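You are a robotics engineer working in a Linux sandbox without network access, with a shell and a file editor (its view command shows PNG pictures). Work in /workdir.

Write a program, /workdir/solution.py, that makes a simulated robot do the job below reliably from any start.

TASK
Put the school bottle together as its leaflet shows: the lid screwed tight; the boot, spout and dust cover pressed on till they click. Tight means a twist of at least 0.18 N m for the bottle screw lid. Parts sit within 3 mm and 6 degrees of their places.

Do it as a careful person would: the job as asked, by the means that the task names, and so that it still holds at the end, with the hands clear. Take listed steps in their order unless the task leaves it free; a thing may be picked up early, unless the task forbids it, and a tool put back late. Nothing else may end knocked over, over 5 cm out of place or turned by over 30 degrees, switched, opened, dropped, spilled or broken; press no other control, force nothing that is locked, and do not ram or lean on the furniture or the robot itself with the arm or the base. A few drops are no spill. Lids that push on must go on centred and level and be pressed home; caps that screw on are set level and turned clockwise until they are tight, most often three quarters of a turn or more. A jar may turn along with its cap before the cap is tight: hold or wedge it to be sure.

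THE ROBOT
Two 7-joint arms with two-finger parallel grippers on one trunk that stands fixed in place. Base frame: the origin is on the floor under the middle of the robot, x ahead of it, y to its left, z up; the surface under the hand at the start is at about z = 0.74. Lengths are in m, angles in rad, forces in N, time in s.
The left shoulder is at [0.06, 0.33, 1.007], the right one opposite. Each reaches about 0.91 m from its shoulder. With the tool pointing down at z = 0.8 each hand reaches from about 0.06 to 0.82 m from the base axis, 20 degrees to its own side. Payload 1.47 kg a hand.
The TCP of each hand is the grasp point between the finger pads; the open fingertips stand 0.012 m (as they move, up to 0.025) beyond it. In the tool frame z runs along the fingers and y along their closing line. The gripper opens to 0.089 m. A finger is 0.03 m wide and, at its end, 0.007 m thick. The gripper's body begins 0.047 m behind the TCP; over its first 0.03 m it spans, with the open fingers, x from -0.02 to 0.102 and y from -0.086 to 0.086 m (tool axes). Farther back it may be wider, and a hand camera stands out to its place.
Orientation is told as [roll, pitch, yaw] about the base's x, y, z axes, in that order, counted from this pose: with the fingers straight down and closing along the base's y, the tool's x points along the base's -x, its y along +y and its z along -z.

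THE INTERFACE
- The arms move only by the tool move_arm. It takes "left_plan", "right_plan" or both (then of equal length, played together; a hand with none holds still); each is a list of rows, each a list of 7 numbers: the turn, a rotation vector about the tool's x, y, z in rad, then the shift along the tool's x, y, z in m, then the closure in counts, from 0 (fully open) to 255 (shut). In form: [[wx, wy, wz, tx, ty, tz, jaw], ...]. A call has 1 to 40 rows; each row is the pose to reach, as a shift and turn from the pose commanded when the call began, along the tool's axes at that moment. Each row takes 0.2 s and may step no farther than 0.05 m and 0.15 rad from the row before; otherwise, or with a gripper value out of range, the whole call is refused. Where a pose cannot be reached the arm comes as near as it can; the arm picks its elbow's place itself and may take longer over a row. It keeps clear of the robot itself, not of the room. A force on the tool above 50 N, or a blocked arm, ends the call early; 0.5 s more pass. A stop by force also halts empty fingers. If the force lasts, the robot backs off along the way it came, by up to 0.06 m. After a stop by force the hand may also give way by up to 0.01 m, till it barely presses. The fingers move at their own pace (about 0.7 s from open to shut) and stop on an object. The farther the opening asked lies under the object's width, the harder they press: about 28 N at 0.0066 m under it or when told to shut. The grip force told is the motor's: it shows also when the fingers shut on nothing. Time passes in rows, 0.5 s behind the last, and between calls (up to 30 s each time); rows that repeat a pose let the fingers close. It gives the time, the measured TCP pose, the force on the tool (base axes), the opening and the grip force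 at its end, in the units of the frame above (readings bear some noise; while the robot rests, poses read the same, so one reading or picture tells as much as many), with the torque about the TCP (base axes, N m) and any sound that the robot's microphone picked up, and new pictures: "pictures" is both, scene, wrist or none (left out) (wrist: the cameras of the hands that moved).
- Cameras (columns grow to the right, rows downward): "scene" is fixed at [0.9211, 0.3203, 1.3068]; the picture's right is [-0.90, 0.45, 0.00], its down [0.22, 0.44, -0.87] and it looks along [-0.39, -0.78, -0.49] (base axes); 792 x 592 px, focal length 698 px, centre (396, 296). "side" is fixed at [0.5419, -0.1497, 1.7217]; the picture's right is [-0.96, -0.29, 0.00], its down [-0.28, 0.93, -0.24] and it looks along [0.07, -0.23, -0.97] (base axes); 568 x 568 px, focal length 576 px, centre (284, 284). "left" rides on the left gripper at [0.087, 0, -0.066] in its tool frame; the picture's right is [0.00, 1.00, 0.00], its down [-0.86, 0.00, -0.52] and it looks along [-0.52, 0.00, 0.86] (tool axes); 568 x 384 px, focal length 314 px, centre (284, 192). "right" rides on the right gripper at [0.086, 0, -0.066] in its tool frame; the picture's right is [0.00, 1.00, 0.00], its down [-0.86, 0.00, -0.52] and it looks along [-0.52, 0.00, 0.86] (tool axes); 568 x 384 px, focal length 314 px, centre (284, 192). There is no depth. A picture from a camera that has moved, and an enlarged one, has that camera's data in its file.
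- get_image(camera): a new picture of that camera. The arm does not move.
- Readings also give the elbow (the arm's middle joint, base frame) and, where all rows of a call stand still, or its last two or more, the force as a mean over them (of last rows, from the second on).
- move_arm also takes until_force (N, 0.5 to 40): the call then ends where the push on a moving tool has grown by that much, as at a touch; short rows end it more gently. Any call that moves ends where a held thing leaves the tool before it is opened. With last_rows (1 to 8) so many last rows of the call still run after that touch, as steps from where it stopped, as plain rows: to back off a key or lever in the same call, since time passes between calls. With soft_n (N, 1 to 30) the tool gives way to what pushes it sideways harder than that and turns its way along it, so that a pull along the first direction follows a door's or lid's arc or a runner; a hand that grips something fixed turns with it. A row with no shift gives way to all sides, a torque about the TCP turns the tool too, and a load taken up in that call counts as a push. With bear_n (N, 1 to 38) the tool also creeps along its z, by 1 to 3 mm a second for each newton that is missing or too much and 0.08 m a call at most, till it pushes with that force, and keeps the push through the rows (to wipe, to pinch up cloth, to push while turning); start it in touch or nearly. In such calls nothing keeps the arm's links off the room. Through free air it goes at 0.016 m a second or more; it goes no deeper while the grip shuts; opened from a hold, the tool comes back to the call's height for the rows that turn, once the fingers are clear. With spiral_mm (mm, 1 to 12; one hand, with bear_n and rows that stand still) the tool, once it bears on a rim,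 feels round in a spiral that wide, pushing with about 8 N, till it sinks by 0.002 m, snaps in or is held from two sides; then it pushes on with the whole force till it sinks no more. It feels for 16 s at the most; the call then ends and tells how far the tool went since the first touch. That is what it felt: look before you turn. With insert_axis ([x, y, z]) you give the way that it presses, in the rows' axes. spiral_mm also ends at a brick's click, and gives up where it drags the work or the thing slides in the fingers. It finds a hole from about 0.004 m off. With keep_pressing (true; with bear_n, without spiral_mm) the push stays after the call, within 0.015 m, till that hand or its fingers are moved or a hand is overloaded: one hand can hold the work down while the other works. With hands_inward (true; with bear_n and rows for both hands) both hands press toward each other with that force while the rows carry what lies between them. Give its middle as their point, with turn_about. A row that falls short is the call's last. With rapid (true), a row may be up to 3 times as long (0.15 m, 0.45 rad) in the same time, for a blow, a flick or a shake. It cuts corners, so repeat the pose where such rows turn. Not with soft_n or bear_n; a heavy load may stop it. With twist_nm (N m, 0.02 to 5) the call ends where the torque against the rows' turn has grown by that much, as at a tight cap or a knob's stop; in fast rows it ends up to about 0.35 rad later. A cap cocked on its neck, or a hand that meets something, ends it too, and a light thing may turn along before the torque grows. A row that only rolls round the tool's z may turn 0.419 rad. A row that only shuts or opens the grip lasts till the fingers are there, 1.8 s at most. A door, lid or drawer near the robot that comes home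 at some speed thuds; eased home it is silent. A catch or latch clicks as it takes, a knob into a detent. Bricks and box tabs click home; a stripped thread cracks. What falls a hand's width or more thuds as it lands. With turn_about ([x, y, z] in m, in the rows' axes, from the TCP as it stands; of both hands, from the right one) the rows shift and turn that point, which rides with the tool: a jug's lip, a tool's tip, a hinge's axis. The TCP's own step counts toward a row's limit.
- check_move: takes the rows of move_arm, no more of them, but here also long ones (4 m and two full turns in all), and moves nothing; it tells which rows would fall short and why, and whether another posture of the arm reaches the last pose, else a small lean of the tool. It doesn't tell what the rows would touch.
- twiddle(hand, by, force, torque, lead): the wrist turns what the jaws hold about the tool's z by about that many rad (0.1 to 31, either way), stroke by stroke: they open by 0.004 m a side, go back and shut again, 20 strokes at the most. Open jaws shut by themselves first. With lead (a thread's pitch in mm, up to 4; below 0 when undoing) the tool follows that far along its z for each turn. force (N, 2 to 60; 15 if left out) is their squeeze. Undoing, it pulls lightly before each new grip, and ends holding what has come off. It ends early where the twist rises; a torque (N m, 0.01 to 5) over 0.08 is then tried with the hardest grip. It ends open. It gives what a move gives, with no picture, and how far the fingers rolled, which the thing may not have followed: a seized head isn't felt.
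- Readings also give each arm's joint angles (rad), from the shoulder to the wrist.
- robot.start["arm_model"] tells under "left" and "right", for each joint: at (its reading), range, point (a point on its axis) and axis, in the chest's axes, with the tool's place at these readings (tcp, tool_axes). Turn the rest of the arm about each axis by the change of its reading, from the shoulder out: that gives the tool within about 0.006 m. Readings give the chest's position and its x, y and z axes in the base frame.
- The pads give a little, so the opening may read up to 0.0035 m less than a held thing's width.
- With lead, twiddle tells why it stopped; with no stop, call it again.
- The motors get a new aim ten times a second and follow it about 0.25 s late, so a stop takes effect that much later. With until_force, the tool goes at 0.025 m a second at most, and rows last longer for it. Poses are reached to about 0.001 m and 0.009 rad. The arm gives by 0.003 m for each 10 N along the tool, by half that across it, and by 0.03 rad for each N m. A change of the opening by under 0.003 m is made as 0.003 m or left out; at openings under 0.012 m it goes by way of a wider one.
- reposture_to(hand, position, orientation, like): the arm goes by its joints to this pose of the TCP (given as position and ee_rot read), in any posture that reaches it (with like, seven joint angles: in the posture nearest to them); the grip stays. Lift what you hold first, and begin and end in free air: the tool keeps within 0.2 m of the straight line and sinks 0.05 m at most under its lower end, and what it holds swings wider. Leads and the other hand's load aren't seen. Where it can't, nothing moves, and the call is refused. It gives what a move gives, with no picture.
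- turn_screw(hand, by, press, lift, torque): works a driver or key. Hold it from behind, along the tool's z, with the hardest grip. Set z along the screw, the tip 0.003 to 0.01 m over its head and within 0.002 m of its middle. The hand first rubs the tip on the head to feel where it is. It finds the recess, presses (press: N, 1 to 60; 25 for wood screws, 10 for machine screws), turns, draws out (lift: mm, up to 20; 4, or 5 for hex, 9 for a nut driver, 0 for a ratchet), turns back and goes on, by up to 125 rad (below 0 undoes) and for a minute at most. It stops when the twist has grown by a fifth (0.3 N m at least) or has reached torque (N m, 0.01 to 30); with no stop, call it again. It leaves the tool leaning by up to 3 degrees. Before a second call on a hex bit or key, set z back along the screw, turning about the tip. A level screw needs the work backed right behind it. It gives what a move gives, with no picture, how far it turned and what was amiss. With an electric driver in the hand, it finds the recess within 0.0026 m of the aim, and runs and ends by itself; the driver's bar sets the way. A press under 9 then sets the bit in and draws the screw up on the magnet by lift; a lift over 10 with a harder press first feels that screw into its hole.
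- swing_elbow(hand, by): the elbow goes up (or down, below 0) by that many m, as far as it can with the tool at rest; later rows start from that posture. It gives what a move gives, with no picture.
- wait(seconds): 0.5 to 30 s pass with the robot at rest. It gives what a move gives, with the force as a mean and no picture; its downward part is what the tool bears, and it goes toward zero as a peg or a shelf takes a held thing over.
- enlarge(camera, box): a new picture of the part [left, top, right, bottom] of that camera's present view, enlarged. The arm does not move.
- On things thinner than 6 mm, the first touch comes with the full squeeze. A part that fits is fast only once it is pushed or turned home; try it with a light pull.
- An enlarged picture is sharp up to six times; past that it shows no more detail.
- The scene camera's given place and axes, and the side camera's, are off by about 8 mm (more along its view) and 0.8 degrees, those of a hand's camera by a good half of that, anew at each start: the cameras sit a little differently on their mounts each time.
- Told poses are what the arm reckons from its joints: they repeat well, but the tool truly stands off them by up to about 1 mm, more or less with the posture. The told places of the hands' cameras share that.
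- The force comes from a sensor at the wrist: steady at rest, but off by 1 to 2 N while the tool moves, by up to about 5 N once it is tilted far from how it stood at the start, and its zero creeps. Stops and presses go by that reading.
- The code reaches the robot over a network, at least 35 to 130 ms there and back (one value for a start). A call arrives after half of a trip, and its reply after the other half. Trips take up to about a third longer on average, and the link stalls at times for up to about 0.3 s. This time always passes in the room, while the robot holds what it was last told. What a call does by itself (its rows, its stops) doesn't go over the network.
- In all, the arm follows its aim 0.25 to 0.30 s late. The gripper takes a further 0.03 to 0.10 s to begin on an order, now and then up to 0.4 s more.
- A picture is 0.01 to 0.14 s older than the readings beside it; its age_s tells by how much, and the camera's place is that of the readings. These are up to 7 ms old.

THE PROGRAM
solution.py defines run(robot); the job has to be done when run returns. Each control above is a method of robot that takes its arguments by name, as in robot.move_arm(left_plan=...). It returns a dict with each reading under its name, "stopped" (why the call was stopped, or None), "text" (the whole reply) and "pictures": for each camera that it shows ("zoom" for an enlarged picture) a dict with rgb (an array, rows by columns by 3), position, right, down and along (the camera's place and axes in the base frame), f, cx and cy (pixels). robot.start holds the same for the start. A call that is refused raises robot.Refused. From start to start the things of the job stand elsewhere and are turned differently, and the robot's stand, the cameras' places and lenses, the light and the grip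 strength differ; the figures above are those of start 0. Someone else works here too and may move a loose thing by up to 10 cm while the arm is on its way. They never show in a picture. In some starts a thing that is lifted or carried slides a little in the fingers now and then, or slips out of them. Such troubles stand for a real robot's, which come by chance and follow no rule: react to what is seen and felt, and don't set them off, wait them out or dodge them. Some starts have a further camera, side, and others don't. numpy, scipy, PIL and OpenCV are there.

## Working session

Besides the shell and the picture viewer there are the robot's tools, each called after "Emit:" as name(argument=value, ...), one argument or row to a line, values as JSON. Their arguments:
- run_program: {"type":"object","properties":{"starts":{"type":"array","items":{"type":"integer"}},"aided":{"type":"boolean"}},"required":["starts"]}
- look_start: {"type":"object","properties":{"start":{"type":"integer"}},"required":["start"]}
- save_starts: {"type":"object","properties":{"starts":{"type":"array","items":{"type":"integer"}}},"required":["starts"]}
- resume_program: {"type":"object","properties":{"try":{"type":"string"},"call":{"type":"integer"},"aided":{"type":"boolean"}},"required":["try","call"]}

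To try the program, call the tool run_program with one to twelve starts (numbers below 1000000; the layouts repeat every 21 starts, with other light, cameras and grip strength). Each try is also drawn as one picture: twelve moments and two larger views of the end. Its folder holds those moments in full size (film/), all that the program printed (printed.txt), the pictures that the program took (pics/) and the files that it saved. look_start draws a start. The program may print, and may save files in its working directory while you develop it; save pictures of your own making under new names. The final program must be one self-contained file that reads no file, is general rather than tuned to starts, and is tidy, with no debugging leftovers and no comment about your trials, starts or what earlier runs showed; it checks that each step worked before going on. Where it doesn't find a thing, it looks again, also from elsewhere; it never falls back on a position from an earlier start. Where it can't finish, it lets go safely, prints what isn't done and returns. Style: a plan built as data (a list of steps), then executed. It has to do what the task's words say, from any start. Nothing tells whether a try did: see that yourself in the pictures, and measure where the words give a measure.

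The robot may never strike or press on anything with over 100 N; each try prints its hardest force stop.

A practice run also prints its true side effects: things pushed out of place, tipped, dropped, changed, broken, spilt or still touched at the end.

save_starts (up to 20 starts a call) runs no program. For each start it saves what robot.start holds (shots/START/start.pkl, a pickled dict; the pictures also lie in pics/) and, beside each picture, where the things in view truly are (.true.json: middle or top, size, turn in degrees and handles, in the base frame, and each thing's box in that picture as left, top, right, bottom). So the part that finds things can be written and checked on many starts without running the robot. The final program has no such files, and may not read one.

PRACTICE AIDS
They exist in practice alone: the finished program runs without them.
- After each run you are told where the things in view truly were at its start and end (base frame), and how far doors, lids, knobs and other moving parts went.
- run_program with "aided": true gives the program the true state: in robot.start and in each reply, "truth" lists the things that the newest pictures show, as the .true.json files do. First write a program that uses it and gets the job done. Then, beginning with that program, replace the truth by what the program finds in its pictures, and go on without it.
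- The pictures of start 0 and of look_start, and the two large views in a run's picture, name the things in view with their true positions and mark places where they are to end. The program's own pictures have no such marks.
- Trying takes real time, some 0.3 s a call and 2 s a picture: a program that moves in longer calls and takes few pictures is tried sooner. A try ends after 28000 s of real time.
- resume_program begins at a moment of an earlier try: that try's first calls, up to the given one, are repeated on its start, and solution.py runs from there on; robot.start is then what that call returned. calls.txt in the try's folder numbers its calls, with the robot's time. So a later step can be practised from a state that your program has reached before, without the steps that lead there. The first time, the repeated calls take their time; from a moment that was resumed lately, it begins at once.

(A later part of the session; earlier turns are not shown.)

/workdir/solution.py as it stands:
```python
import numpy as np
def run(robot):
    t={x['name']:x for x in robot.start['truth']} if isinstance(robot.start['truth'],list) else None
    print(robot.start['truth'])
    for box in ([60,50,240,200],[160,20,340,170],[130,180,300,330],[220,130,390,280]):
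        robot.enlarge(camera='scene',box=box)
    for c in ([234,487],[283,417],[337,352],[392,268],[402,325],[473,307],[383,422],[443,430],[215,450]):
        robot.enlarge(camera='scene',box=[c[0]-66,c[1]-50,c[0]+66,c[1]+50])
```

View /workdir/dev/m0.png

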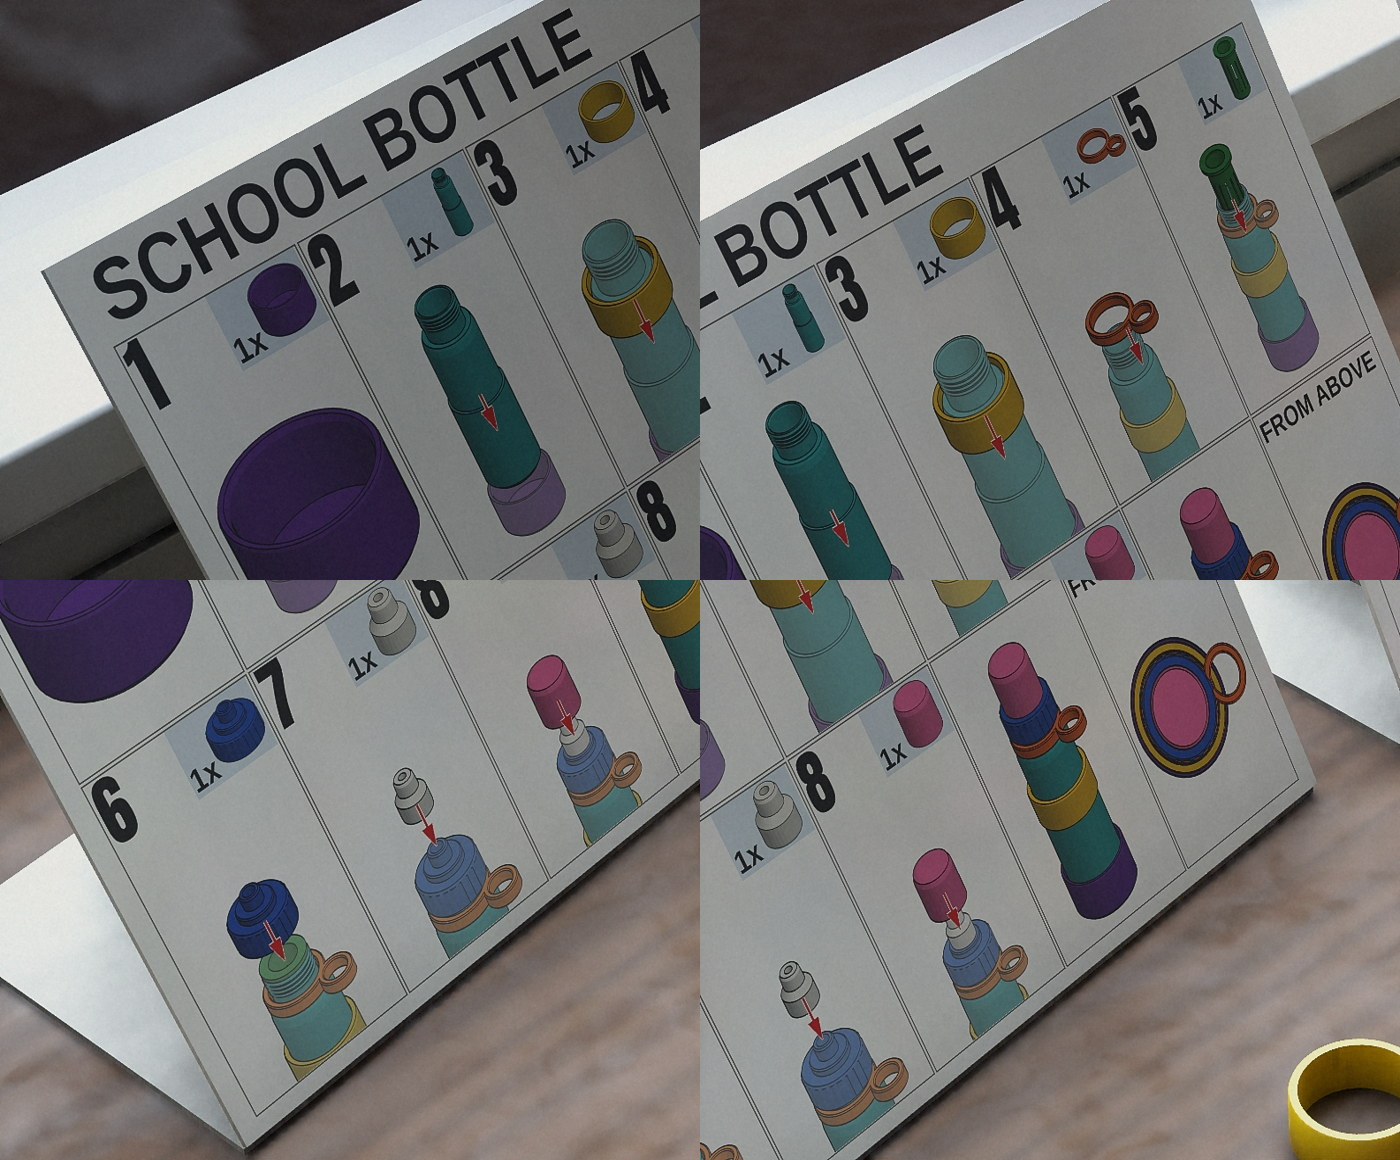

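View /workdir/dev/m1.png

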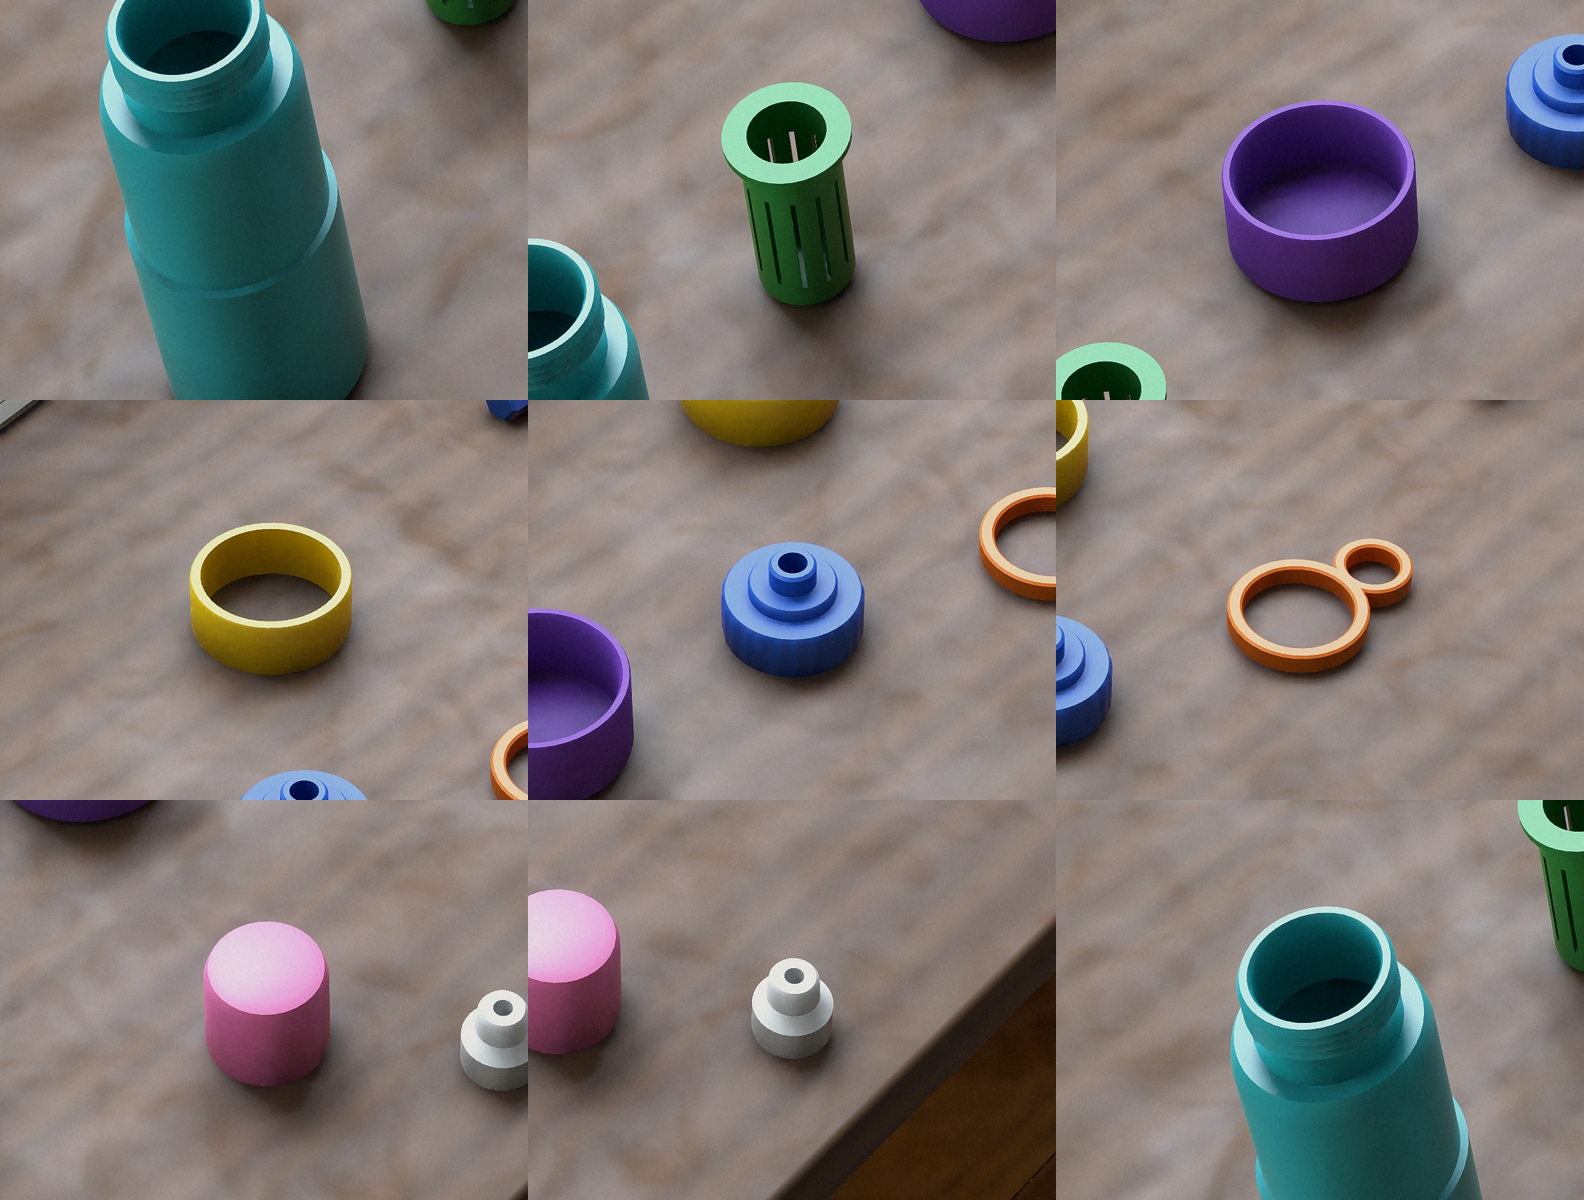

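```bash
cd /workdir; cat runs/002_start4/pics/005_zoom.json; echo; cat runs/002_start4/calls.txt | head -5; cat > dev/kin.py <<'E'
import numpy as np, pickle
from scipy.spatial.transform import Rotation as Rot
from scipy.optimize import least_squares
st=pickle.load(open('shots/0/start.pkl','rb'))
def fk(side,q):
    m=st['arm_model'][side]
    R=np.eye(3);t=np.zeros(3);pts=[]
    for i in range(7):
        a=np.array(m['axis'][i]);p=np.array(m['point'][i])
        pts.append(R@p+t+[0,0,1.0068])
        r=Rot.from_rotvec(a*(q[i]-m['at'][i])).as_matrix()
        t=R@(p-r@p)+t;R=R@r
    return R@np.array(m['tcp'])+t+[0,0,1.0068],R@np.array(m['tool_axes']).T,pts
def tool(yaw,tilt):
    return Rot.from_euler('z',yaw).as_matrix()@Rot.from_euler('y',-tilt).as_matrix()@np.diag([-1,1,-1.])
def ik(side,p,R,q0=None):
    m=st['arm_model'][side];rg=np.array(m['range'])
    q0=np.array(m['at']) if q0 is None else q0
    def f(q):
        a,b,_=fk(side,q)
        return np.r_[a-p,0.2*Rot.from_matrix(b@R.T).as_rotvec(),1e-4*(q-q0)]
    r=least_squares(f,q0,bounds=(rg[:,0],rg[:,1]))
    return r.x,np.linalg.norm(r.fun[:6])
if __name__=='__main__':
    np.set_printoptions(precision=2,suppress=True)
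    for s in range(0,20,3):
        x=pickle.load(open(f'shots/{s}/start.pkl','rb'))
        print(s,x['right_joint angles'],x['left_joint angles'],x['chest position'],x['pictures']['right']['f'],x['pictures']['right']['position']-np.array(x['right_position']))
    for p in ([.45,-.4,.76],[.6,-.3,.76],[.6,-.3,1.0],[.65,-.55,.76],[.75,-.3,.76]):
        for yaw in (-1.57,0,1.57):
            q,e=ik('right',np.array(p),tool(yaw,0));print(p,yaw,q,round(e,4))
    for p in ([.6,-.25,.8],[.55,-.3,.8],[.62,-.33,.8]):
        for tl in (1.2,):
            q,e=ik('left',np.array(p),tool(-.82,tl));print('L',p,q,round(e,4))
            q,e=ik('left',np.array(p),tool(-.82,tl)@np.diag([-1,-1,1.]),np.array([.8,.5,0,1.5,0,0,0]));print('Lflip',p,q,round(e,4))
E
python3 dev/kin.py
```

```text
{"position": [0.5858, 0.3303, 1.5069], "right": [-0.9987, 0.05, 0.0], "down": [0.0336, 0.6707, -0.741], "along": [-0.037, -0.74, -0.6716], "f": 4814.5, "cx": 1355.0, "cy": -834.7, "age_s": 0.046}
1 0.1 s enlarge
2 0.2 s enlarge
3 0.4 s enlarge
4 0.6 s enlarge
5 0.7 s enlarge
0 [-1.049, -0.646, 0.436, 2.367, 0.262, 1.379, 2.398] [0.515, 0.213, 0.243, 1.45, -0.051, 1.484, -2.384] [-0.0001, -0.0001, 1.0068] 313.9 [-0.09 -0.    0.07]
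3 [-1.244, -0.435, 0.627, 2.107, 0.253, 1.4, 2.435] [0.691, 0.031, 0.136, 1.651, -0.005, 1.459, -2.314] [-0.0, -0.0001, 1.0068] 313.9 [-0.09  0.    0.07]
6 [-1.127, -0.197, 0.757, 1.923, 0.138, 1.365, 2.733] [0.496, 0.15, 0.211, 1.691, -0.033, 1.304, -2.429] [0.0001, -0.0001, 1.0071] 313.9 [-0.09 -0.    0.07]
9 [-0.995, -0.899, 0.417, 2.47, 0.326, 1.532, 2.402] [0.508, 0.188, 0.23, 1.525, -0.044, 1.433, -2.402] [0.0001, -0.0001, 1.0071] 313.9 [-0.09  0.    0.07]
12 [-1.175, -0.412, 0.548, 2.026, 0.211, 1.473, 2.457] [0.234, 0.379, 0.456, 1.499, -0.169, 1.304, -2.436] [-0.0, 0.0, 1.0069] 313.9 [-0.09 -0.    0.07]
15 [-1.272, -0.414, 0.726, 2.108, 0.276, 1.361, 2.492] [0.798, 0.099, 0.073, 1.585, -0.007, 1.459, -2.269] [-0.0001, 0.0001, 1.0071] 313.9 [-0.09  0.    0.07]
18 [-1.002, -0.974, 0.354, 2.428, 0.291, 1.655, 2.368] [0.836, 0.099, 0.033, 1.592, -0.003, 1.452, -2.271] [0.0002, 0.0001, 1.007] 313.9 [-0.09  0.    0.07]
[0.45, -0.4, 0.76] -1.57 [-2.99 -0.29  3.05  2.55  1.69 -0.05  3.05] 0.067
[0.45, -0.4, 0.76] 0 [-0.47  0.2   0.27  2.52 -0.12  0.44  3.05] 0.0
[0.45, -0.4, 0.76] 1.57 [-0.82  0.23  0.61  2.51 -0.3   0.45  1.62] 0.0
[0.6, -0.3, 0.76] -1.57 [-2.8  -0.56  3.05  2.1   1.88 -0.11  3.05] 0.0986
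[0.6, -0.3, 0.76] 0 [ 0.29  0.55 -0.25  1.95  0.21  0.67  3.05] 0.0
[0.6, -0.3, 0.76] 1.57 [-0.39  0.6   0.48  1.94 -0.41  0.7   1.91] 0.0
[0.6, -0.3, 1.0] -1.57 [-2.52 -1.83  0.56  1.73  1.57  2.63  3.05] 0.1624
[0.6, -0.3, 1.0] 0 [ 0.71  0.29 -0.76  1.67  0.21  1.27  3.05] 0.0
[0.6, -0.3, 1.0] 1.57 [-0.54  0.27  0.68  1.67 -0.18  1.26  1.75] 0.0
[0.65, -0.55, 0.76] -1.57 [ 0.47  1.05 -1.07  1.85  1.57  0.91  3.05] 0.0995
[0.65, -0.55, 0.76] 0 [-0.47  0.8   0.14  1.5  -0.14  0.85  2.86] 0.0
[0.65, -0.55, 0.76] 1.57 [-0.64  0.83  0.37  1.49 -0.36  0.88  1.42] 0.0
[0.75, -0.3, 0.76] -1.57 [-2.88 -0.83  3.05  1.67  1.8  -0.06  3.05] 0.135
[0.75, -0.3, 0.76] 0 [ 0.21  1.06 -0.3   1.05  0.3   1.07  3.05] 0.0
[0.75, -0.3, 0.76] 1.57 [-0.13  1.06  0.32  1.05 -0.32  1.07  1.75] 0.0
L [0.6, -0.25, 0.8] [ 0.9   1.18 -0.14  1.42 -0.04 -0.65 -2.98] 0.0
Lflip [0.6, -0.25, 0.8] [ 0.82  1.18  0.    1.42  0.   -0.65 -0.  ] 0.0
L [0.55, -0.3, 0.8] [ 1.11  1.21 -0.27  1.38  0.15 -0.61 -2.96] 0.0
Lflip [0.55, -0.3, 0.8] [ 1.01  1.2  -0.07  1.37  0.22 -0.63 -0.05] 0.0
L [0.62, -0.33, 0.8] [ 0.97  1.49 -0.33  0.8  -0.02 -0.32 -2.77] 0.0
Lflip [0.62, -0.33, 0.8] [ 0.94  1.49 -0.15  0.79  0.15 -0.32  0.04] 0.0
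```

```bash
cd /workdir; cat > dev/base.py <<'E'
import numpy as np, pickle
from scipy.spatial.transform import Rotation as Rot
np.set_printoptions(precision=4,suppress=True,linewidth=160)
DOWN=np.diag([-1.,1.,-1.])
def tool(yaw,tilt=0.,az=None):
    az=yaw if az is None else az
    return Rot.from_rotvec(tilt*np.array([np.sin(az),-np.cos(az),0])).as_matrix()@Rot.from_euler('z',yaw).as_matrix()@DOWN
def counts(w): return float(np.clip(255*(1-w/0.0889),0,255))
class Arm:
    def __init__(s,robot,side):
        s.robot,s.side=robot,side; s.jaw=0; s.read(robot.start)
    def read(s,r):
        s.r=r; s.p=np.array(r[s.side+'_position']); s.R=Rot.from_euler('xyz',r[s.side+'_ee_rot']).as_matrix()@DOWN
        s.w=r[s.side+'_gripper_width']; s.F=np.array(r[s.side+'_wrist_force']); s.M=np.array(r[s.side+'_moment']); s.q=np.array(r[s.side+'_joint angles'])
        return r
    def rows(s,rows,**k):
        return s.read(s.robot.move_arm(**{s.side+'_plan':[[float(v) for v in r] for r in rows]},**k))
    def go(s,p=None,R=None,jaw=None,step=0.03,turn=0.14,hold=0,**k):
        if jaw is not None: s.jaw=jaw
        p=s.p if p is None else np.array(p); R=s.R if R is None else R
        t=s.R.T@(p-s.p); w=Rot.from_matrix(s.R.T@R).as_rotvec()
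        n=max(1,int(np.ceil(max(np.linalg.norm(t)/step,np.linalg.norm(w)/turn))))
        return s.rows([[*(w*min(i,n)/n),*(t*min(i,n)/n),s.jaw] for i in range(1,n+1+hold)],**k)
    def grip(s,jaw):
        s.jaw=jaw; return s.rows([[0,0,0,0,0,0,jaw]])
    def show(s,tag=''):
        print(tag,'t',s.r['time_s'],'p',s.p,'rot',s.r[s.side+'_ee_rot'],'w',s.w,'gf',s.r[s.side+'_gripper_force'],'F',s.F,'M',s.M,'stop',s.r['stopped'],[l for l in s.r['text'].split('\n') if not l.startswith(('left_','right_','chest','time_s'))])
def zoom(robot,pic,cam,p,rad):
    d=np.array(p)-pic['position']; z=d@pic['along']; u=pic['cx']+pic['f']*(d@pic['right'])/z; v=pic['cy']+pic['f']*(d@pic['down'])/z
    H,W=pic['rgb'].shape[:2]; h=pic['f']*rad/z; w=h*W/H
    return robot.enlarge(camera=cam,box=[int(max(0,u-w)),int(max(0,v-h)),int(min(W,u+w)),int(min(H,v+h))])['pictures']['zoom']
E
cat > dev/x1.py <<'E'
def run(robot):
    T={x['name']:x for x in robot.start['truth']}
    A=Arm(robot,'right'); out=[]
    for n,rad in (('bottle boot',.04),('grip band',.04),('carry loop',.045),('bottle screw lid',.035),('drinking spout',.022),('dust cover',.032),('fruit basket insert',.045),('school bottle',.075)):
        c=np.array(T[n]['centre']); top=T[n]['foot_top_z'][1]
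        for yaw in (0.4,1.2,2.0):
            R=tool(yaw)
            off=R@np.array([0.087,0,-0.066]); al=R@np.array([-0.52,0,0.86])
            z=max(top+0.05,0.85) if n!='fruit basket insert' else 0.92
            if n=='drinking spout' and yaw>0.5: z=0.80
            d=(z+off[2]-c[2])/0.86
            p=c-al*d-off
            if n=='school bottle': p=p+[0,0,0.0]
            A.go([A.p[0],A.p[1],max(A.p[2],0.93)]); A.go([p[0],p[1],max(0.93,p[2])],R); A.go(p,R,hold=2)
            print('want',p,yaw); A.show(n)
            pic=robot.get_image(camera='right')['pictures']['right']
            zp=zoom(robot,pic,'right',c,rad)
            out.append(dict(name=n,p=A.p,R=A.R,pic=pic,zoom=zp,c=c))
    pickle.dump(out,open('x1.pkl','wb'))
E
cat dev/base.py dev/x1.py > solution.py
```

```text
(no output)
```

Emit:
run_program(
  starts=[4],
  aided=true,
)

```text
start 4: the program ran to its end; ended at 128 s after 120 calls; force stops 0; side effects: none; picture: runs/003_start4/film.png
truly, at the start (base frame, m): bottle boot middle [0.638, -0.386, 0.755], turned -122.0 degrees; grip band middle [0.558, -0.552, 0.751], turned -66.0 degrees; carry loop middle [0.452, -0.471, 0.744], turned -145.0 degrees; fruit basket insert middle [0.698, -0.271, 0.771], turned -61.0 degrees; school bottle middle [0.747, -0.152, 0.813], turned -116.0 degrees; bottle screw lid middle [0.552, -0.434, 0.755], turned -120.0 degrees; drinking spout middle [0.514, -0.258, 0.752], turned -111.0 degrees; dust cover middle [0.583, -0.27, 0.757], turned -129.0 degrees; green felt marker middle [0.302, -0.588, 0.748], turned -41.0 degrees; pink felt marker middle [0.338, -0.624, 0.748], turned -48.0 degrees; red felt marker middle [0.382, -0.669, 0.748], turned -43.0 degrees; blue felt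 marker middle [0.419, -0.705, 0.748], turned -49.0 degrees; yellow marker cap middle [0.238, -0.692, 0.759], turned -45.0 degrees; purple marker cap middle [0.194, -0.648, 0.759], turned -45.0 degrees; pink marker cap middle [0.198, -0.731, 0.759], turned -45.0 degrees; red marker cap middle [0.154, -0.687, 0.759], turned -45.0 degrees
truly, at the end (base frame, m): bottle boot middle [0.638, -0.386, 0.755], turned -122.0 degrees; grip band middle [0.558, -0.552, 0.751], turned -66.0 degrees; carry loop middle [0.452, -0.471, 0.744], turned -145.0 degrees; fruit basket insert middle [0.698, -0.271, 0.771], turned -61.0 degrees; school bottle middle [0.747, -0.152, 0.813], turned -116.0 degrees; bottle screw lid middle [0.552, -0.434, 0.755], turned -120.0 degrees; drinking spout middle [0.514, -0.258, 0.752], turned -111.0 degrees; dust cover middle [0.583, -0.27, 0.757], turned -129.0 degrees
02, 1.997] w 0.0888 gf 0.0 F [-0.4  0.1  0.2] M [-0.01 -0.06  0.  ] stop None ["right joints allow a turn about the tool's z of: [1.571, -5.236]"]
want [ 0.5746 -0.2736  0.85  ] 0.4
dust cover t 89.6 p [ 0.574  -0.274   0.8501] rot [0.002, 0.002, 0.405] w 0.0888 gf 0.1 F [-0.4  0.   0.3] M [ 0.01 -0.07  0.  ] stop None ["right joints allow a turn about the tool's z of: [0.0, -6.283]"]
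want [ 0.5797 -0.2785  0.85  ] 1.2
dust cover t 94.6 p [ 0.5796 -0.2788  0.8494] rot [0.0, 0.0, 1.199] w 0.0888 gf 0.0 F [-0.3  0.   0.3] M [ 0.01 -0.05  0.  ] stop None ["right joints allow a turn about the tool's z of: [0.873, -5.76]"]
want [ 0.5868 -0.2783  0.85  ] 2.0
dust cover t 99.7 p [ 0.5861 -0.2779  0.8492] rot [0.0, -0.006, 1.999] w 0.0888 gf 0.0 F [-0.3 -0.2  0.3] M [ 0.04 -0.05  0.  ] stop None ["right joints allow a turn about the tool's z of: [1.745, -5.061]"]
want [ 0.6584 -0.2877  0.92  ] 0.4
fruit basket insert t 105.5 p [ 0.659  -0.2878  0.9202] rot [-0.002, 0.002, 0.405] w 0.0888 gf 0.1 F [-0.3 -0.3  0.3] M [ 0.05 -0.05  0.  ] stop None ["right joints allow a turn about the tool's z of: [0.175, -6.283]"]
want [ 0.6824 -0.3111  0.92  ] 1.2
fruit basket insert t 109.8 p [ 0.6824 -0.3111  0.9209] rot [0.002, -0.006, 1.201] w 0.0888 gf 0.0 F [-0.2 -0.1  0.3] M [ 0.03 -0.03  0.  ] stop None ["right joints allow a turn about the tool's z of: [0.873, -5.585]"]
want [ 0.7159 -0.3101  0.92  ] 2.0
fruit basket insert t 114.0 p [ 0.7165 -0.3108  0.9204] rot [0.001, 0.005, 1.997] w 0.0888 gf 0.1 F [-0.2 -0.1  0.4] M [ 0.03 -0.02  0.  ] stop None ["right joints allow a turn about the tool's z of: [1.745, -4.712]"]
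want [ 0.7213 -0.1629  0.937 ] 0.4
school bottle t 119.6 p [ 0.7222 -0.1638  0.9381] rot [-0.005, -0.003, 0.401] w 0.0888 gf 0.0 F [-0.4  0.   0.5] M [ 0.01 -0.06  0.  ] stop None ["right joints allow a turn about the tool's z of: [0.0, -6.283]"]
want [ 0.7369 -0.178   0.937 ] 1.2
school bottle t 123.9 p [ 0.7366 -0.1776  0.9369] rot [0.0, -0.001, 1.199] w 0.0888 gf 0.2 F [-0.3  0.   0.3] M [ 0.01 -0.05  0.  ] stop None ["right joints allow a turn about the tool's z of: [0.873, -5.411]"]
want [ 0.7586 -0.1774  0.937 ] 2.0
school bottle t 127.3 p [ 0.7436 -0.1778  0.9364] rot [-0.001, 0.005, 1.588] w 0.0888 gf 0.1 F [-0.4  0.   0.2] M [ 0.02 -0.06  0.  ] stop None ['right hand out of reach, approached as far as the arm can: row 1 (row 1: the arm is stretched; short by 0.003 m and 0.052 rad)', "right joints allow a turn about the tool's z of: [1.222, -4.887]"]
```

```bash
cd /workdir; ls runs/003_start4; head -12 runs/003_start4/printed.txt; python3 - <<'E'
import pickle,glob
from PIL import Image
o=pickle.load(open(glob.glob('runs/003_start4/**/x1.pkl',recursive=True)[0],'rb'))
W=Image.new('RGB',(568*3,384*3))
for i,x in enumerate(o[1::3]):
    W.paste(Image.fromarray(x['zoom']['rgb']),(568*(i%3),384*(i//3)))
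W.paste(Image.fromarray(o[1]['pic']['rgb']),(568*2,384*2))
W.save('dev/m0.png')
E
```

```text
calls.txt
film
film.png
pics
printed.txt
solution.py
x1.pkl
want [ 0.6285 -0.39    0.85  ] 0.4
bottle boot t 5.6 p [ 0.6277 -0.3899  0.8501] rot [-0.002, 0.0, 0.4] w 0.0888 gf 0.2 F [-0.2  0.   0.1] M [ 0.01 -0.03  0.  ] stop None ["right joints allow a turn about the tool's z of: [0.349, -6.283]"]
want [ 0.6343 -0.3956  0.85  ] 1.2
bottle boot t 10.7 p [ 0.6341 -0.3957  0.8499] rot [0.005, -0.005, 1.201] w 0.0888 gf 0.0 F [-0.1  0.1 -0.1] M [-0.01 -0.02  0.  ] stop None ["right joints allow a turn about the tool's z of: [1.047, -5.585]"]
want [ 0.6423 -0.3954  0.85  ] 2.0
bottle boot t 15.7 p [ 0.6417 -0.3955  0.8502] rot [-0.004, 0.004, 2.004] w 0.0888 gf 0.0 F [ 0.  -0.1  0.1] M [ 0.02 -0.01  0.  ] stop None ["right joints allow a turn about the tool's z of: [1.92, -4.712]"]
want [ 0.5462 -0.557   0.85  ] 0.4
grip band t 22.0 p [ 0.546  -0.5569  0.8504] rot [0.001, 0.002, 0.4] w 0.0888 gf 0.2 F [-0.2  0.   0.1] M [ 0.01 -0.03  0.  ] stop None ["right joints allow a turn about the tool's z of: [0.698, -6.109]"]
want [ 0.5534 -0.5639  0.85  ] 1.2
grip band t 27.1 p [ 0.5536 -0.5632  0.8497] rot [0.0, -0.004, 1.2] w 0.0888 gf 0.1 F [-0.3  0.   0.3] M [ 0.01 -0.05  0.  ] stop None ["right joints allow a turn about the tool's z of: [1.396, -5.236]"]
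want [ 0.5633 -0.5636  0.85  ] 2.0
grip band t 32.2 p [ 0.5632 -0.564   0.8499] rot [0.0, 0.0, 2.002] w 0.0888 gf 0.1 F [-0.4  0.1  0.3] M [-0.01 -0.06  0.  ] stop None ["right joints allow a turn about the tool's z of: [2.269, -4.363]"]
```

View /workdir/dev/m0.png

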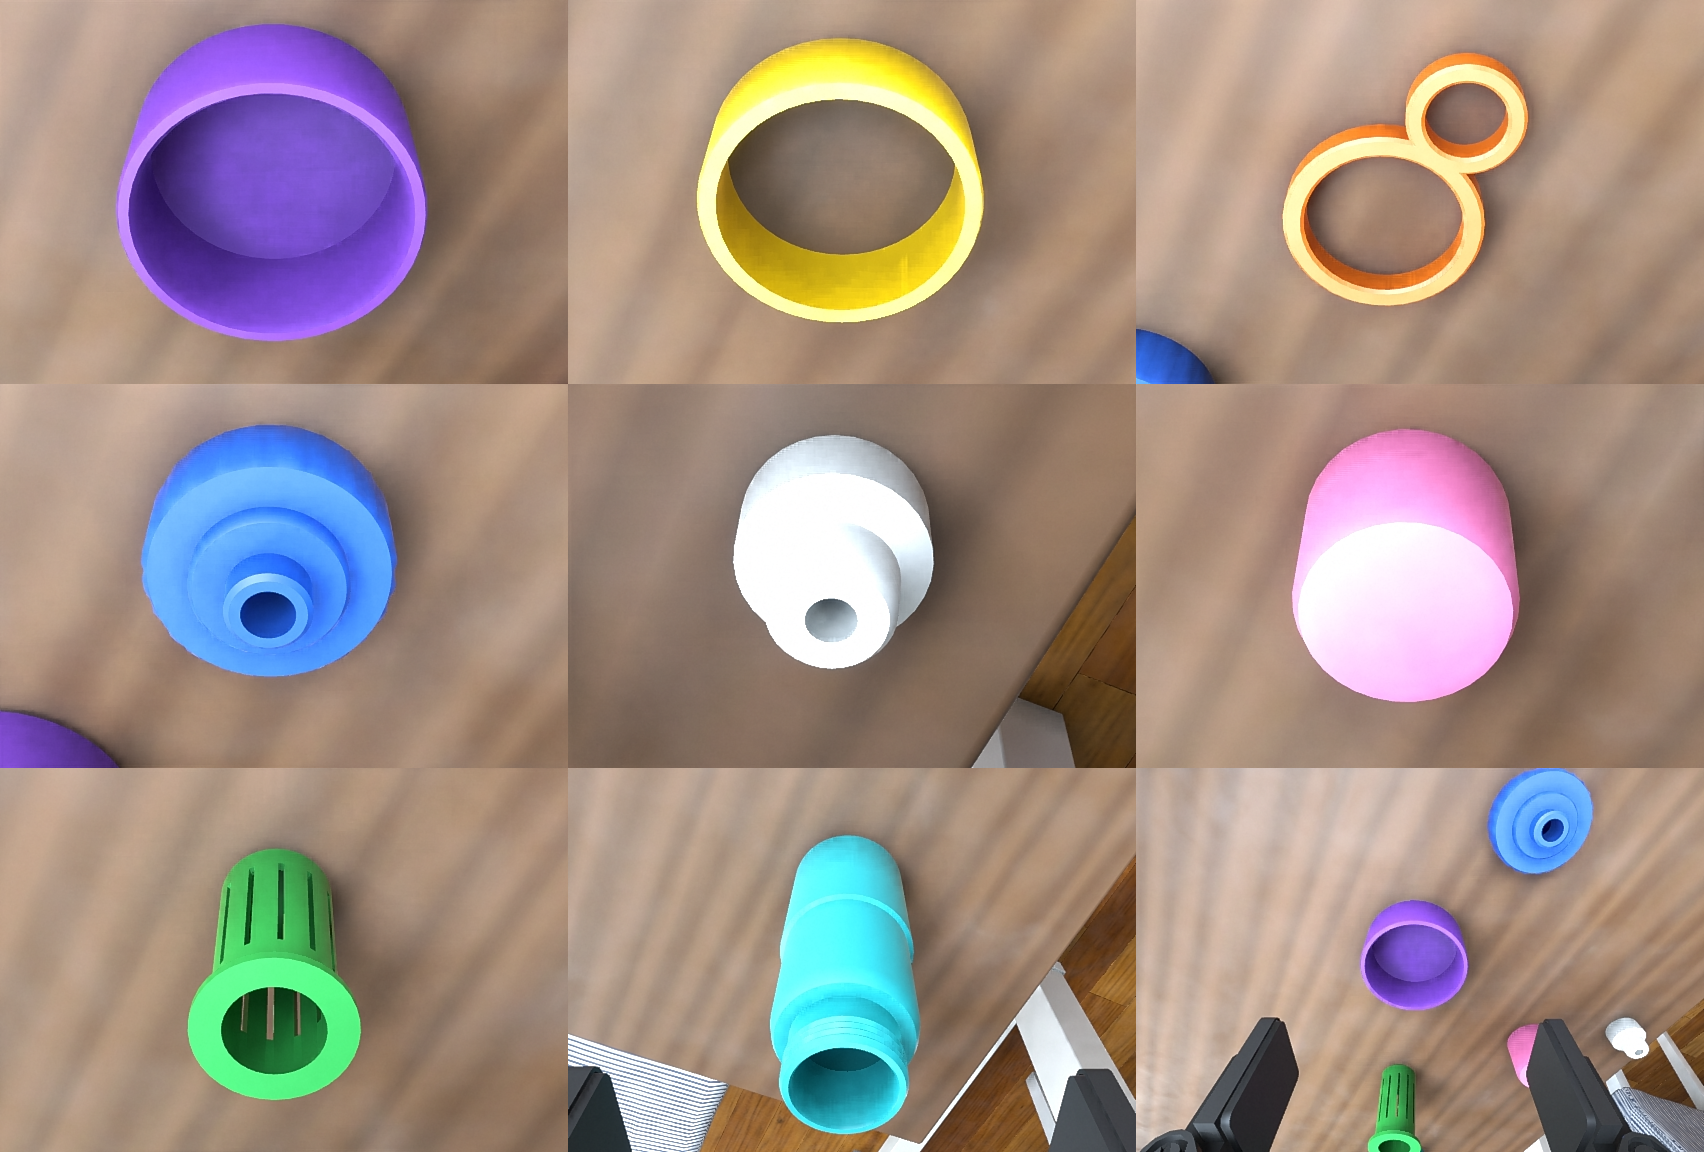

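View /workdir/runs/003_start4/film.png

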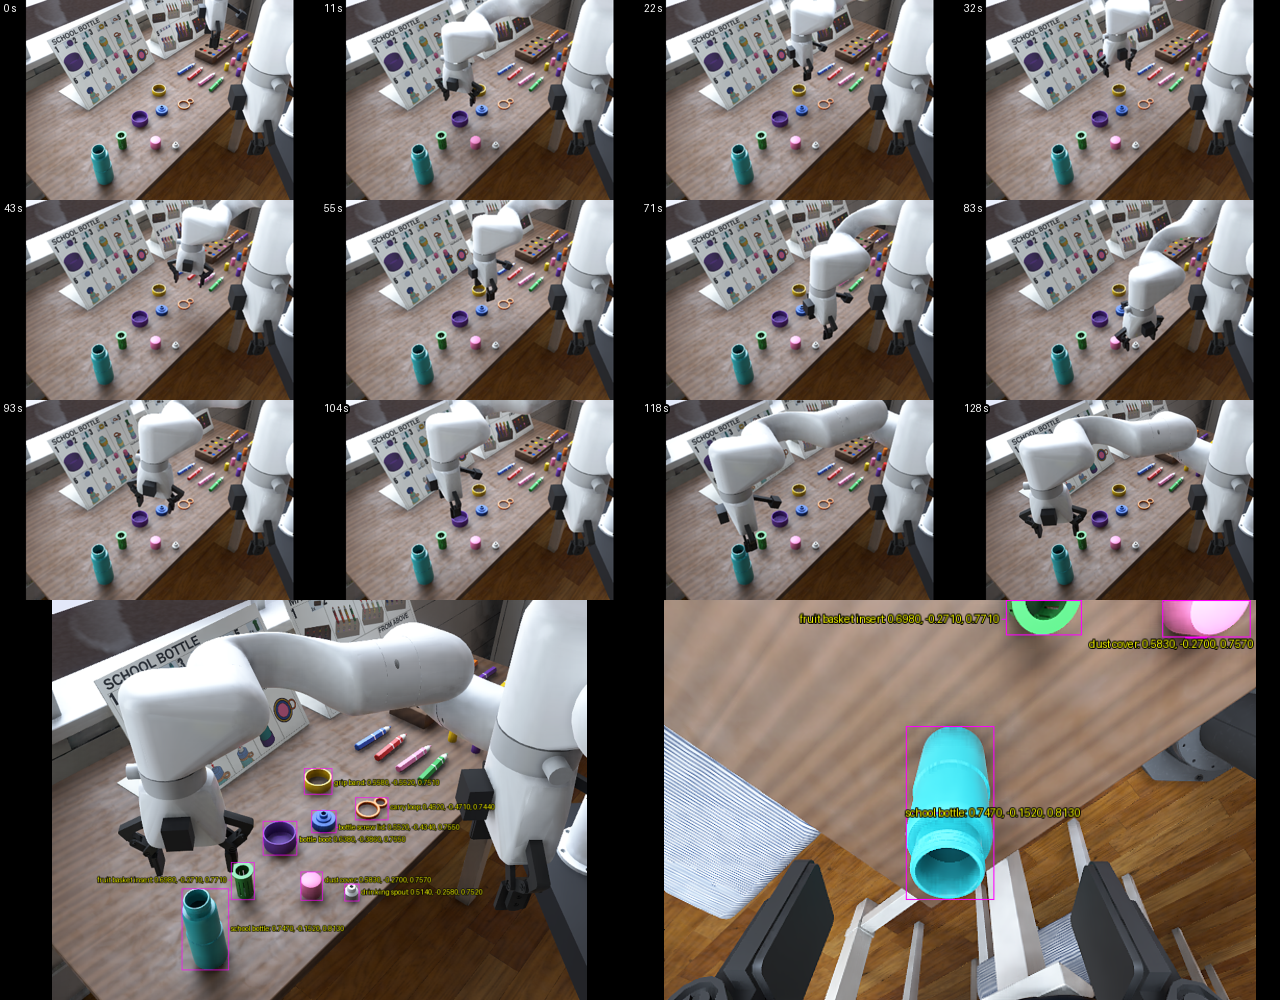

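```bash
cd /workdir; cat > dev/x2.py <<'E'
def ext(w): return 0.012+np.sqrt(0.055**2-(0.035465-(0.0889-w)/2)**2)-0.042039
def run(robot):
    T={x['name']:x for x in robot.start['truth']}
    A=Arm(robot,'right'); L=Arm(robot,'left'); out=[]
    # touch table
    A.go([0.44,-0.36,0.85],tool(0.5))
    for j in (0,60,120,180,240):
        A.go([0.44,-0.36,0.772],tool(0.5),jaw=j,hold=3); A.show('above')
        A.go([0.44,-0.36,0.745],step=0.001,until_force=3); A.show('touch %d ext %.4f'%(j,ext(A.w)))
    A.go([0.44,-0.36,0.85],jaw=0)
    for k in range(6):
        A.go([0.44,-0.36,0.85],tool(0.5),hold=1); A.show('converge')
    S=np.array([0.56,-0.22,0.95]); RL=tool(-0.6,1.025)
    al=RL@np.array([-0.52,0,0.855]); off=RL@np.array([0.087,0,-0.066])
    L.go(S-al*0.22-off,RL,hold=2); L.show('left')
    for n,rad,w,tip in (('bottle boot',.04,.062,.75),('grip band',.04,.059,.75),('carry loop',.045,.049,.742),('bottle screw lid',.035,.048,.744),('drinking spout',.022,.024,.743),('dust cover',.032,.038,.755),('fruit basket insert',.045,.037,.795),('school bottle',.1,.037,.868)):
        c=np.array(T[n]['centre']); yaw=0.5
        if n=='carry loop':
            yaw=np.radians(T[n]['yaw']+180); c[:2]+=0.012*np.array([np.cos(yaw),np.sin(yaw)])
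        R=tool(yaw); g=np.array([c[0],c[1],tip+ext(w)]); h=g[2]-c[2]
        A.go([A.p[0],A.p[1],max(A.p[2],0.93)]); A.go([g[0],g[1],0.93],R,jaw=counts(w+0.02)); A.go(g,R,hold=2); A.show(n+' at')
        A.grip(255); A.show('gripped')
        A.go([g[0],g[1],0.95]); 
        pic=robot.get_image(camera='right')['pictures']['right']
        out.append(dict(name=n,view='hand',p=A.p,R=A.R,pic=pic))
        for view,Rv in (('side',tool(0.97)),('under',tool(0.97,-0.9,az=-0.6))):
            if n=='school bottle' and view=='under': Rv=tool(0.97,-0.35,az=-0.6)
            A.go(S-Rv@np.array([0,0,h]),Rv,hold=2); A.show(view)
            pic=robot.get_image(camera='left')['pictures']['left']
            out.append(dict(name=n,view=view,p=A.p,R=A.R,pic=pic,zoom=zoom(robot,pic,'left',S,rad),c=S))
        A.go([g[0],g[1],0.97],R); A.go(g+[0,0,0.01],R); A.go(g-[0,0,0.003],step=0.001,until_force=3); A.show('down'); A.grip(counts(w+0.02))
    A.go([A.p[0],A.p[1],0.97])
    pickle.dump(out,open('x2.pkl','wb'))
E
cat dev/base.py dev/x2.py > solution.py
```

```text
(no output)
```

Emit:
run_program(
  starts=[4],
  aided=true,
)

```text
start 4: the program ran to its end; ended at 228 s after 148 calls; force stops 0; side effects: none; picture: runs/004_start4/film.png
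truly, at the start (base frame, m): bottle boot middle [0.638, -0.386, 0.755], turned -122.0 degrees; grip band middle [0.558, -0.552, 0.751], turned -66.0 degrees; carry loop middle [0.452, -0.471, 0.744], turned -145.0 degrees; fruit basket insert middle [0.698, -0.271, 0.771], turned -61.0 degrees; school bottle middle [0.747, -0.152, 0.813], turned -116.0 degrees; bottle screw lid middle [0.552, -0.434, 0.755], turned -120.0 degrees; drinking spout middle [0.514, -0.258, 0.752], turned -111.0 degrees; dust cover middle [0.583, -0.27, 0.757], turned -129.0 degrees; green felt marker middle [0.302, -0.588, 0.748], turned -41.0 degrees; pink felt marker middle [0.338, -0.624, 0.748], turned -48.0 degrees; red felt marker middle [0.382, -0.669, 0.748], turned -43.0 degrees; blue felt marker middle [0.419, -0.705, 0.748], turned -49.0 degrees; yellow marker cap middle [0.238, -0.692, 0.759], turned -45.0 degrees; purple marker cap middle [0.194, -0.648, 0.759], turned -45.0 degrees; pink marker cap middle [0.198, -0.731, 0.759], turned -45.0 degrees; red marker cap middle [0.154, -0.687, 0.759], turned -45.0 degrees
truly, at the end (base frame, m): bottle boot middle [0.638, -0.386, 0.755], turned -124.0 degrees; grip band middle [0.558, -0.553, 0.751], turned -66.0 degrees; carry loop middle [0.452, -0.472, 0.744], turned -145.0 degrees; fruit basket insert middle [0.698, -0.272, 0.771], turned -61.0 degrees; school bottle middle [0.747, -0.152, 0.813], turned -116.0 degrees; bottle screw lid middle [0.553, -0.434, 0.755], turned -121.0 degrees; drinking spout middle [0.515, -0.258, 0.752], turned -111.0 degrees; dust cover middle [0.583, -0.27, 0.757], turned -129.0 degrees
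 ] stop None ["right joints allow a turn about the tool's z of: [0.698, -6.283]"]
side t 194.1 p [ 0.5608 -0.2209  0.9975] rot [0.0, 0.0, 0.972] w 0.0367 gf 28.2 F [-0.2 -0.3  0.5] M [ 0.06 -0.03  0.  ] stop None ["right joints allow a turn about the tool's z of: [0.524, -6.109]"]
under t 196.8 p [ 0.5876 -0.2407  0.9799] rot [0.878, 0.0, 0.965] w 0.0367 gf 27.6 F [-0.4 -0.1 -0.7] M [ 0.05  0.01 -0.03] stop None ['right hand out of reach, approached as far as the arm can: row 9 (row 9: the arm is stretched; short by 0.003 m and 0.017 rad)', "right joints allow a turn about the tool's z of: [0.524, -5.76]"]
down t 204.4 p [ 0.6986 -0.2714  0.8196] rot [-0.007, 0.0, 0.501] w 0.0367 gf 27.8 F [-0.1 -0.2  1. ] M [ 0.03 -0.05  0.  ] stop stopped in row 12 (right hand): the force on the tool changed by as much as was asked; the commanded pose now lies on the row's line, as far along as the tool got ["right joints allow a turn about the tool's z of: [0.524, -6.283]", "stopped in row 12 (right hand): the force on the tool changed by as much as was asked; the commanded pose now lies on the row's line, as far along as the tool got"]
school bottle at t 210.2 p [ 0.7468 -0.1521  0.892 ] rot [0.005, -0.002, 0.501] w 0.0567 gf 0.1 F [-0.1 -0.2  0.5] M [ 0.03 -0.02  0.  ] stop None ["right joints allow a turn about the tool's z of: [0.175, -6.109]"]
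gripped t 211.4 p [ 0.747  -0.1516  0.8921] rot [-0.002, 0.001, 0.501] w 0.0373 gf 27.8 F [-0.1 -0.3  0.5] M [ 0.06 -0.02  0.  ] stop None ["right joints allow a turn about the tool's z of: [0.175, -6.109]"]
side t 215.5 p [ 0.56   -0.2198  1.0283] rot [0.002, 0.003, 0.967] w 0.0373 gf 27.8 F [ 0.  -0.2 -0.2] M [0.04 0.   0.  ] stop None ["right joints allow a turn about the tool's z of: [0.698, -5.411]"]
under t 217.5 p [ 0.5819 -0.2351  1.0247] rot [0.347, 0.001, 0.972] w 0.0373 gf 28.0 F [ 0.   0.1 -0.4] M [-0.03 -0.02  0.  ] stop None ["right joints allow a turn about the tool's z of: [0.873, -5.934]"]
down t 225.6 p [ 0.7478 -0.1519  0.8911] rot [-0.005, 0.002, 0.501] w 0.0373 gf 28.1 F [ 0.  -0.1  1.2] M [ 0.07 -0.01  0.  ] stop stopped in row 13 (right hand): the force on the tool changed by as much as was asked; the commanded pose now lies on the row's line, as far along as the tool got ["right joints allow a turn about the tool's z of: [0.175, -6.109]", "stopped in row 13 (right hand): the force on the tool changed by as much as was asked; the commanded pose now lies on the row's line, as far along as the tool got"]
```

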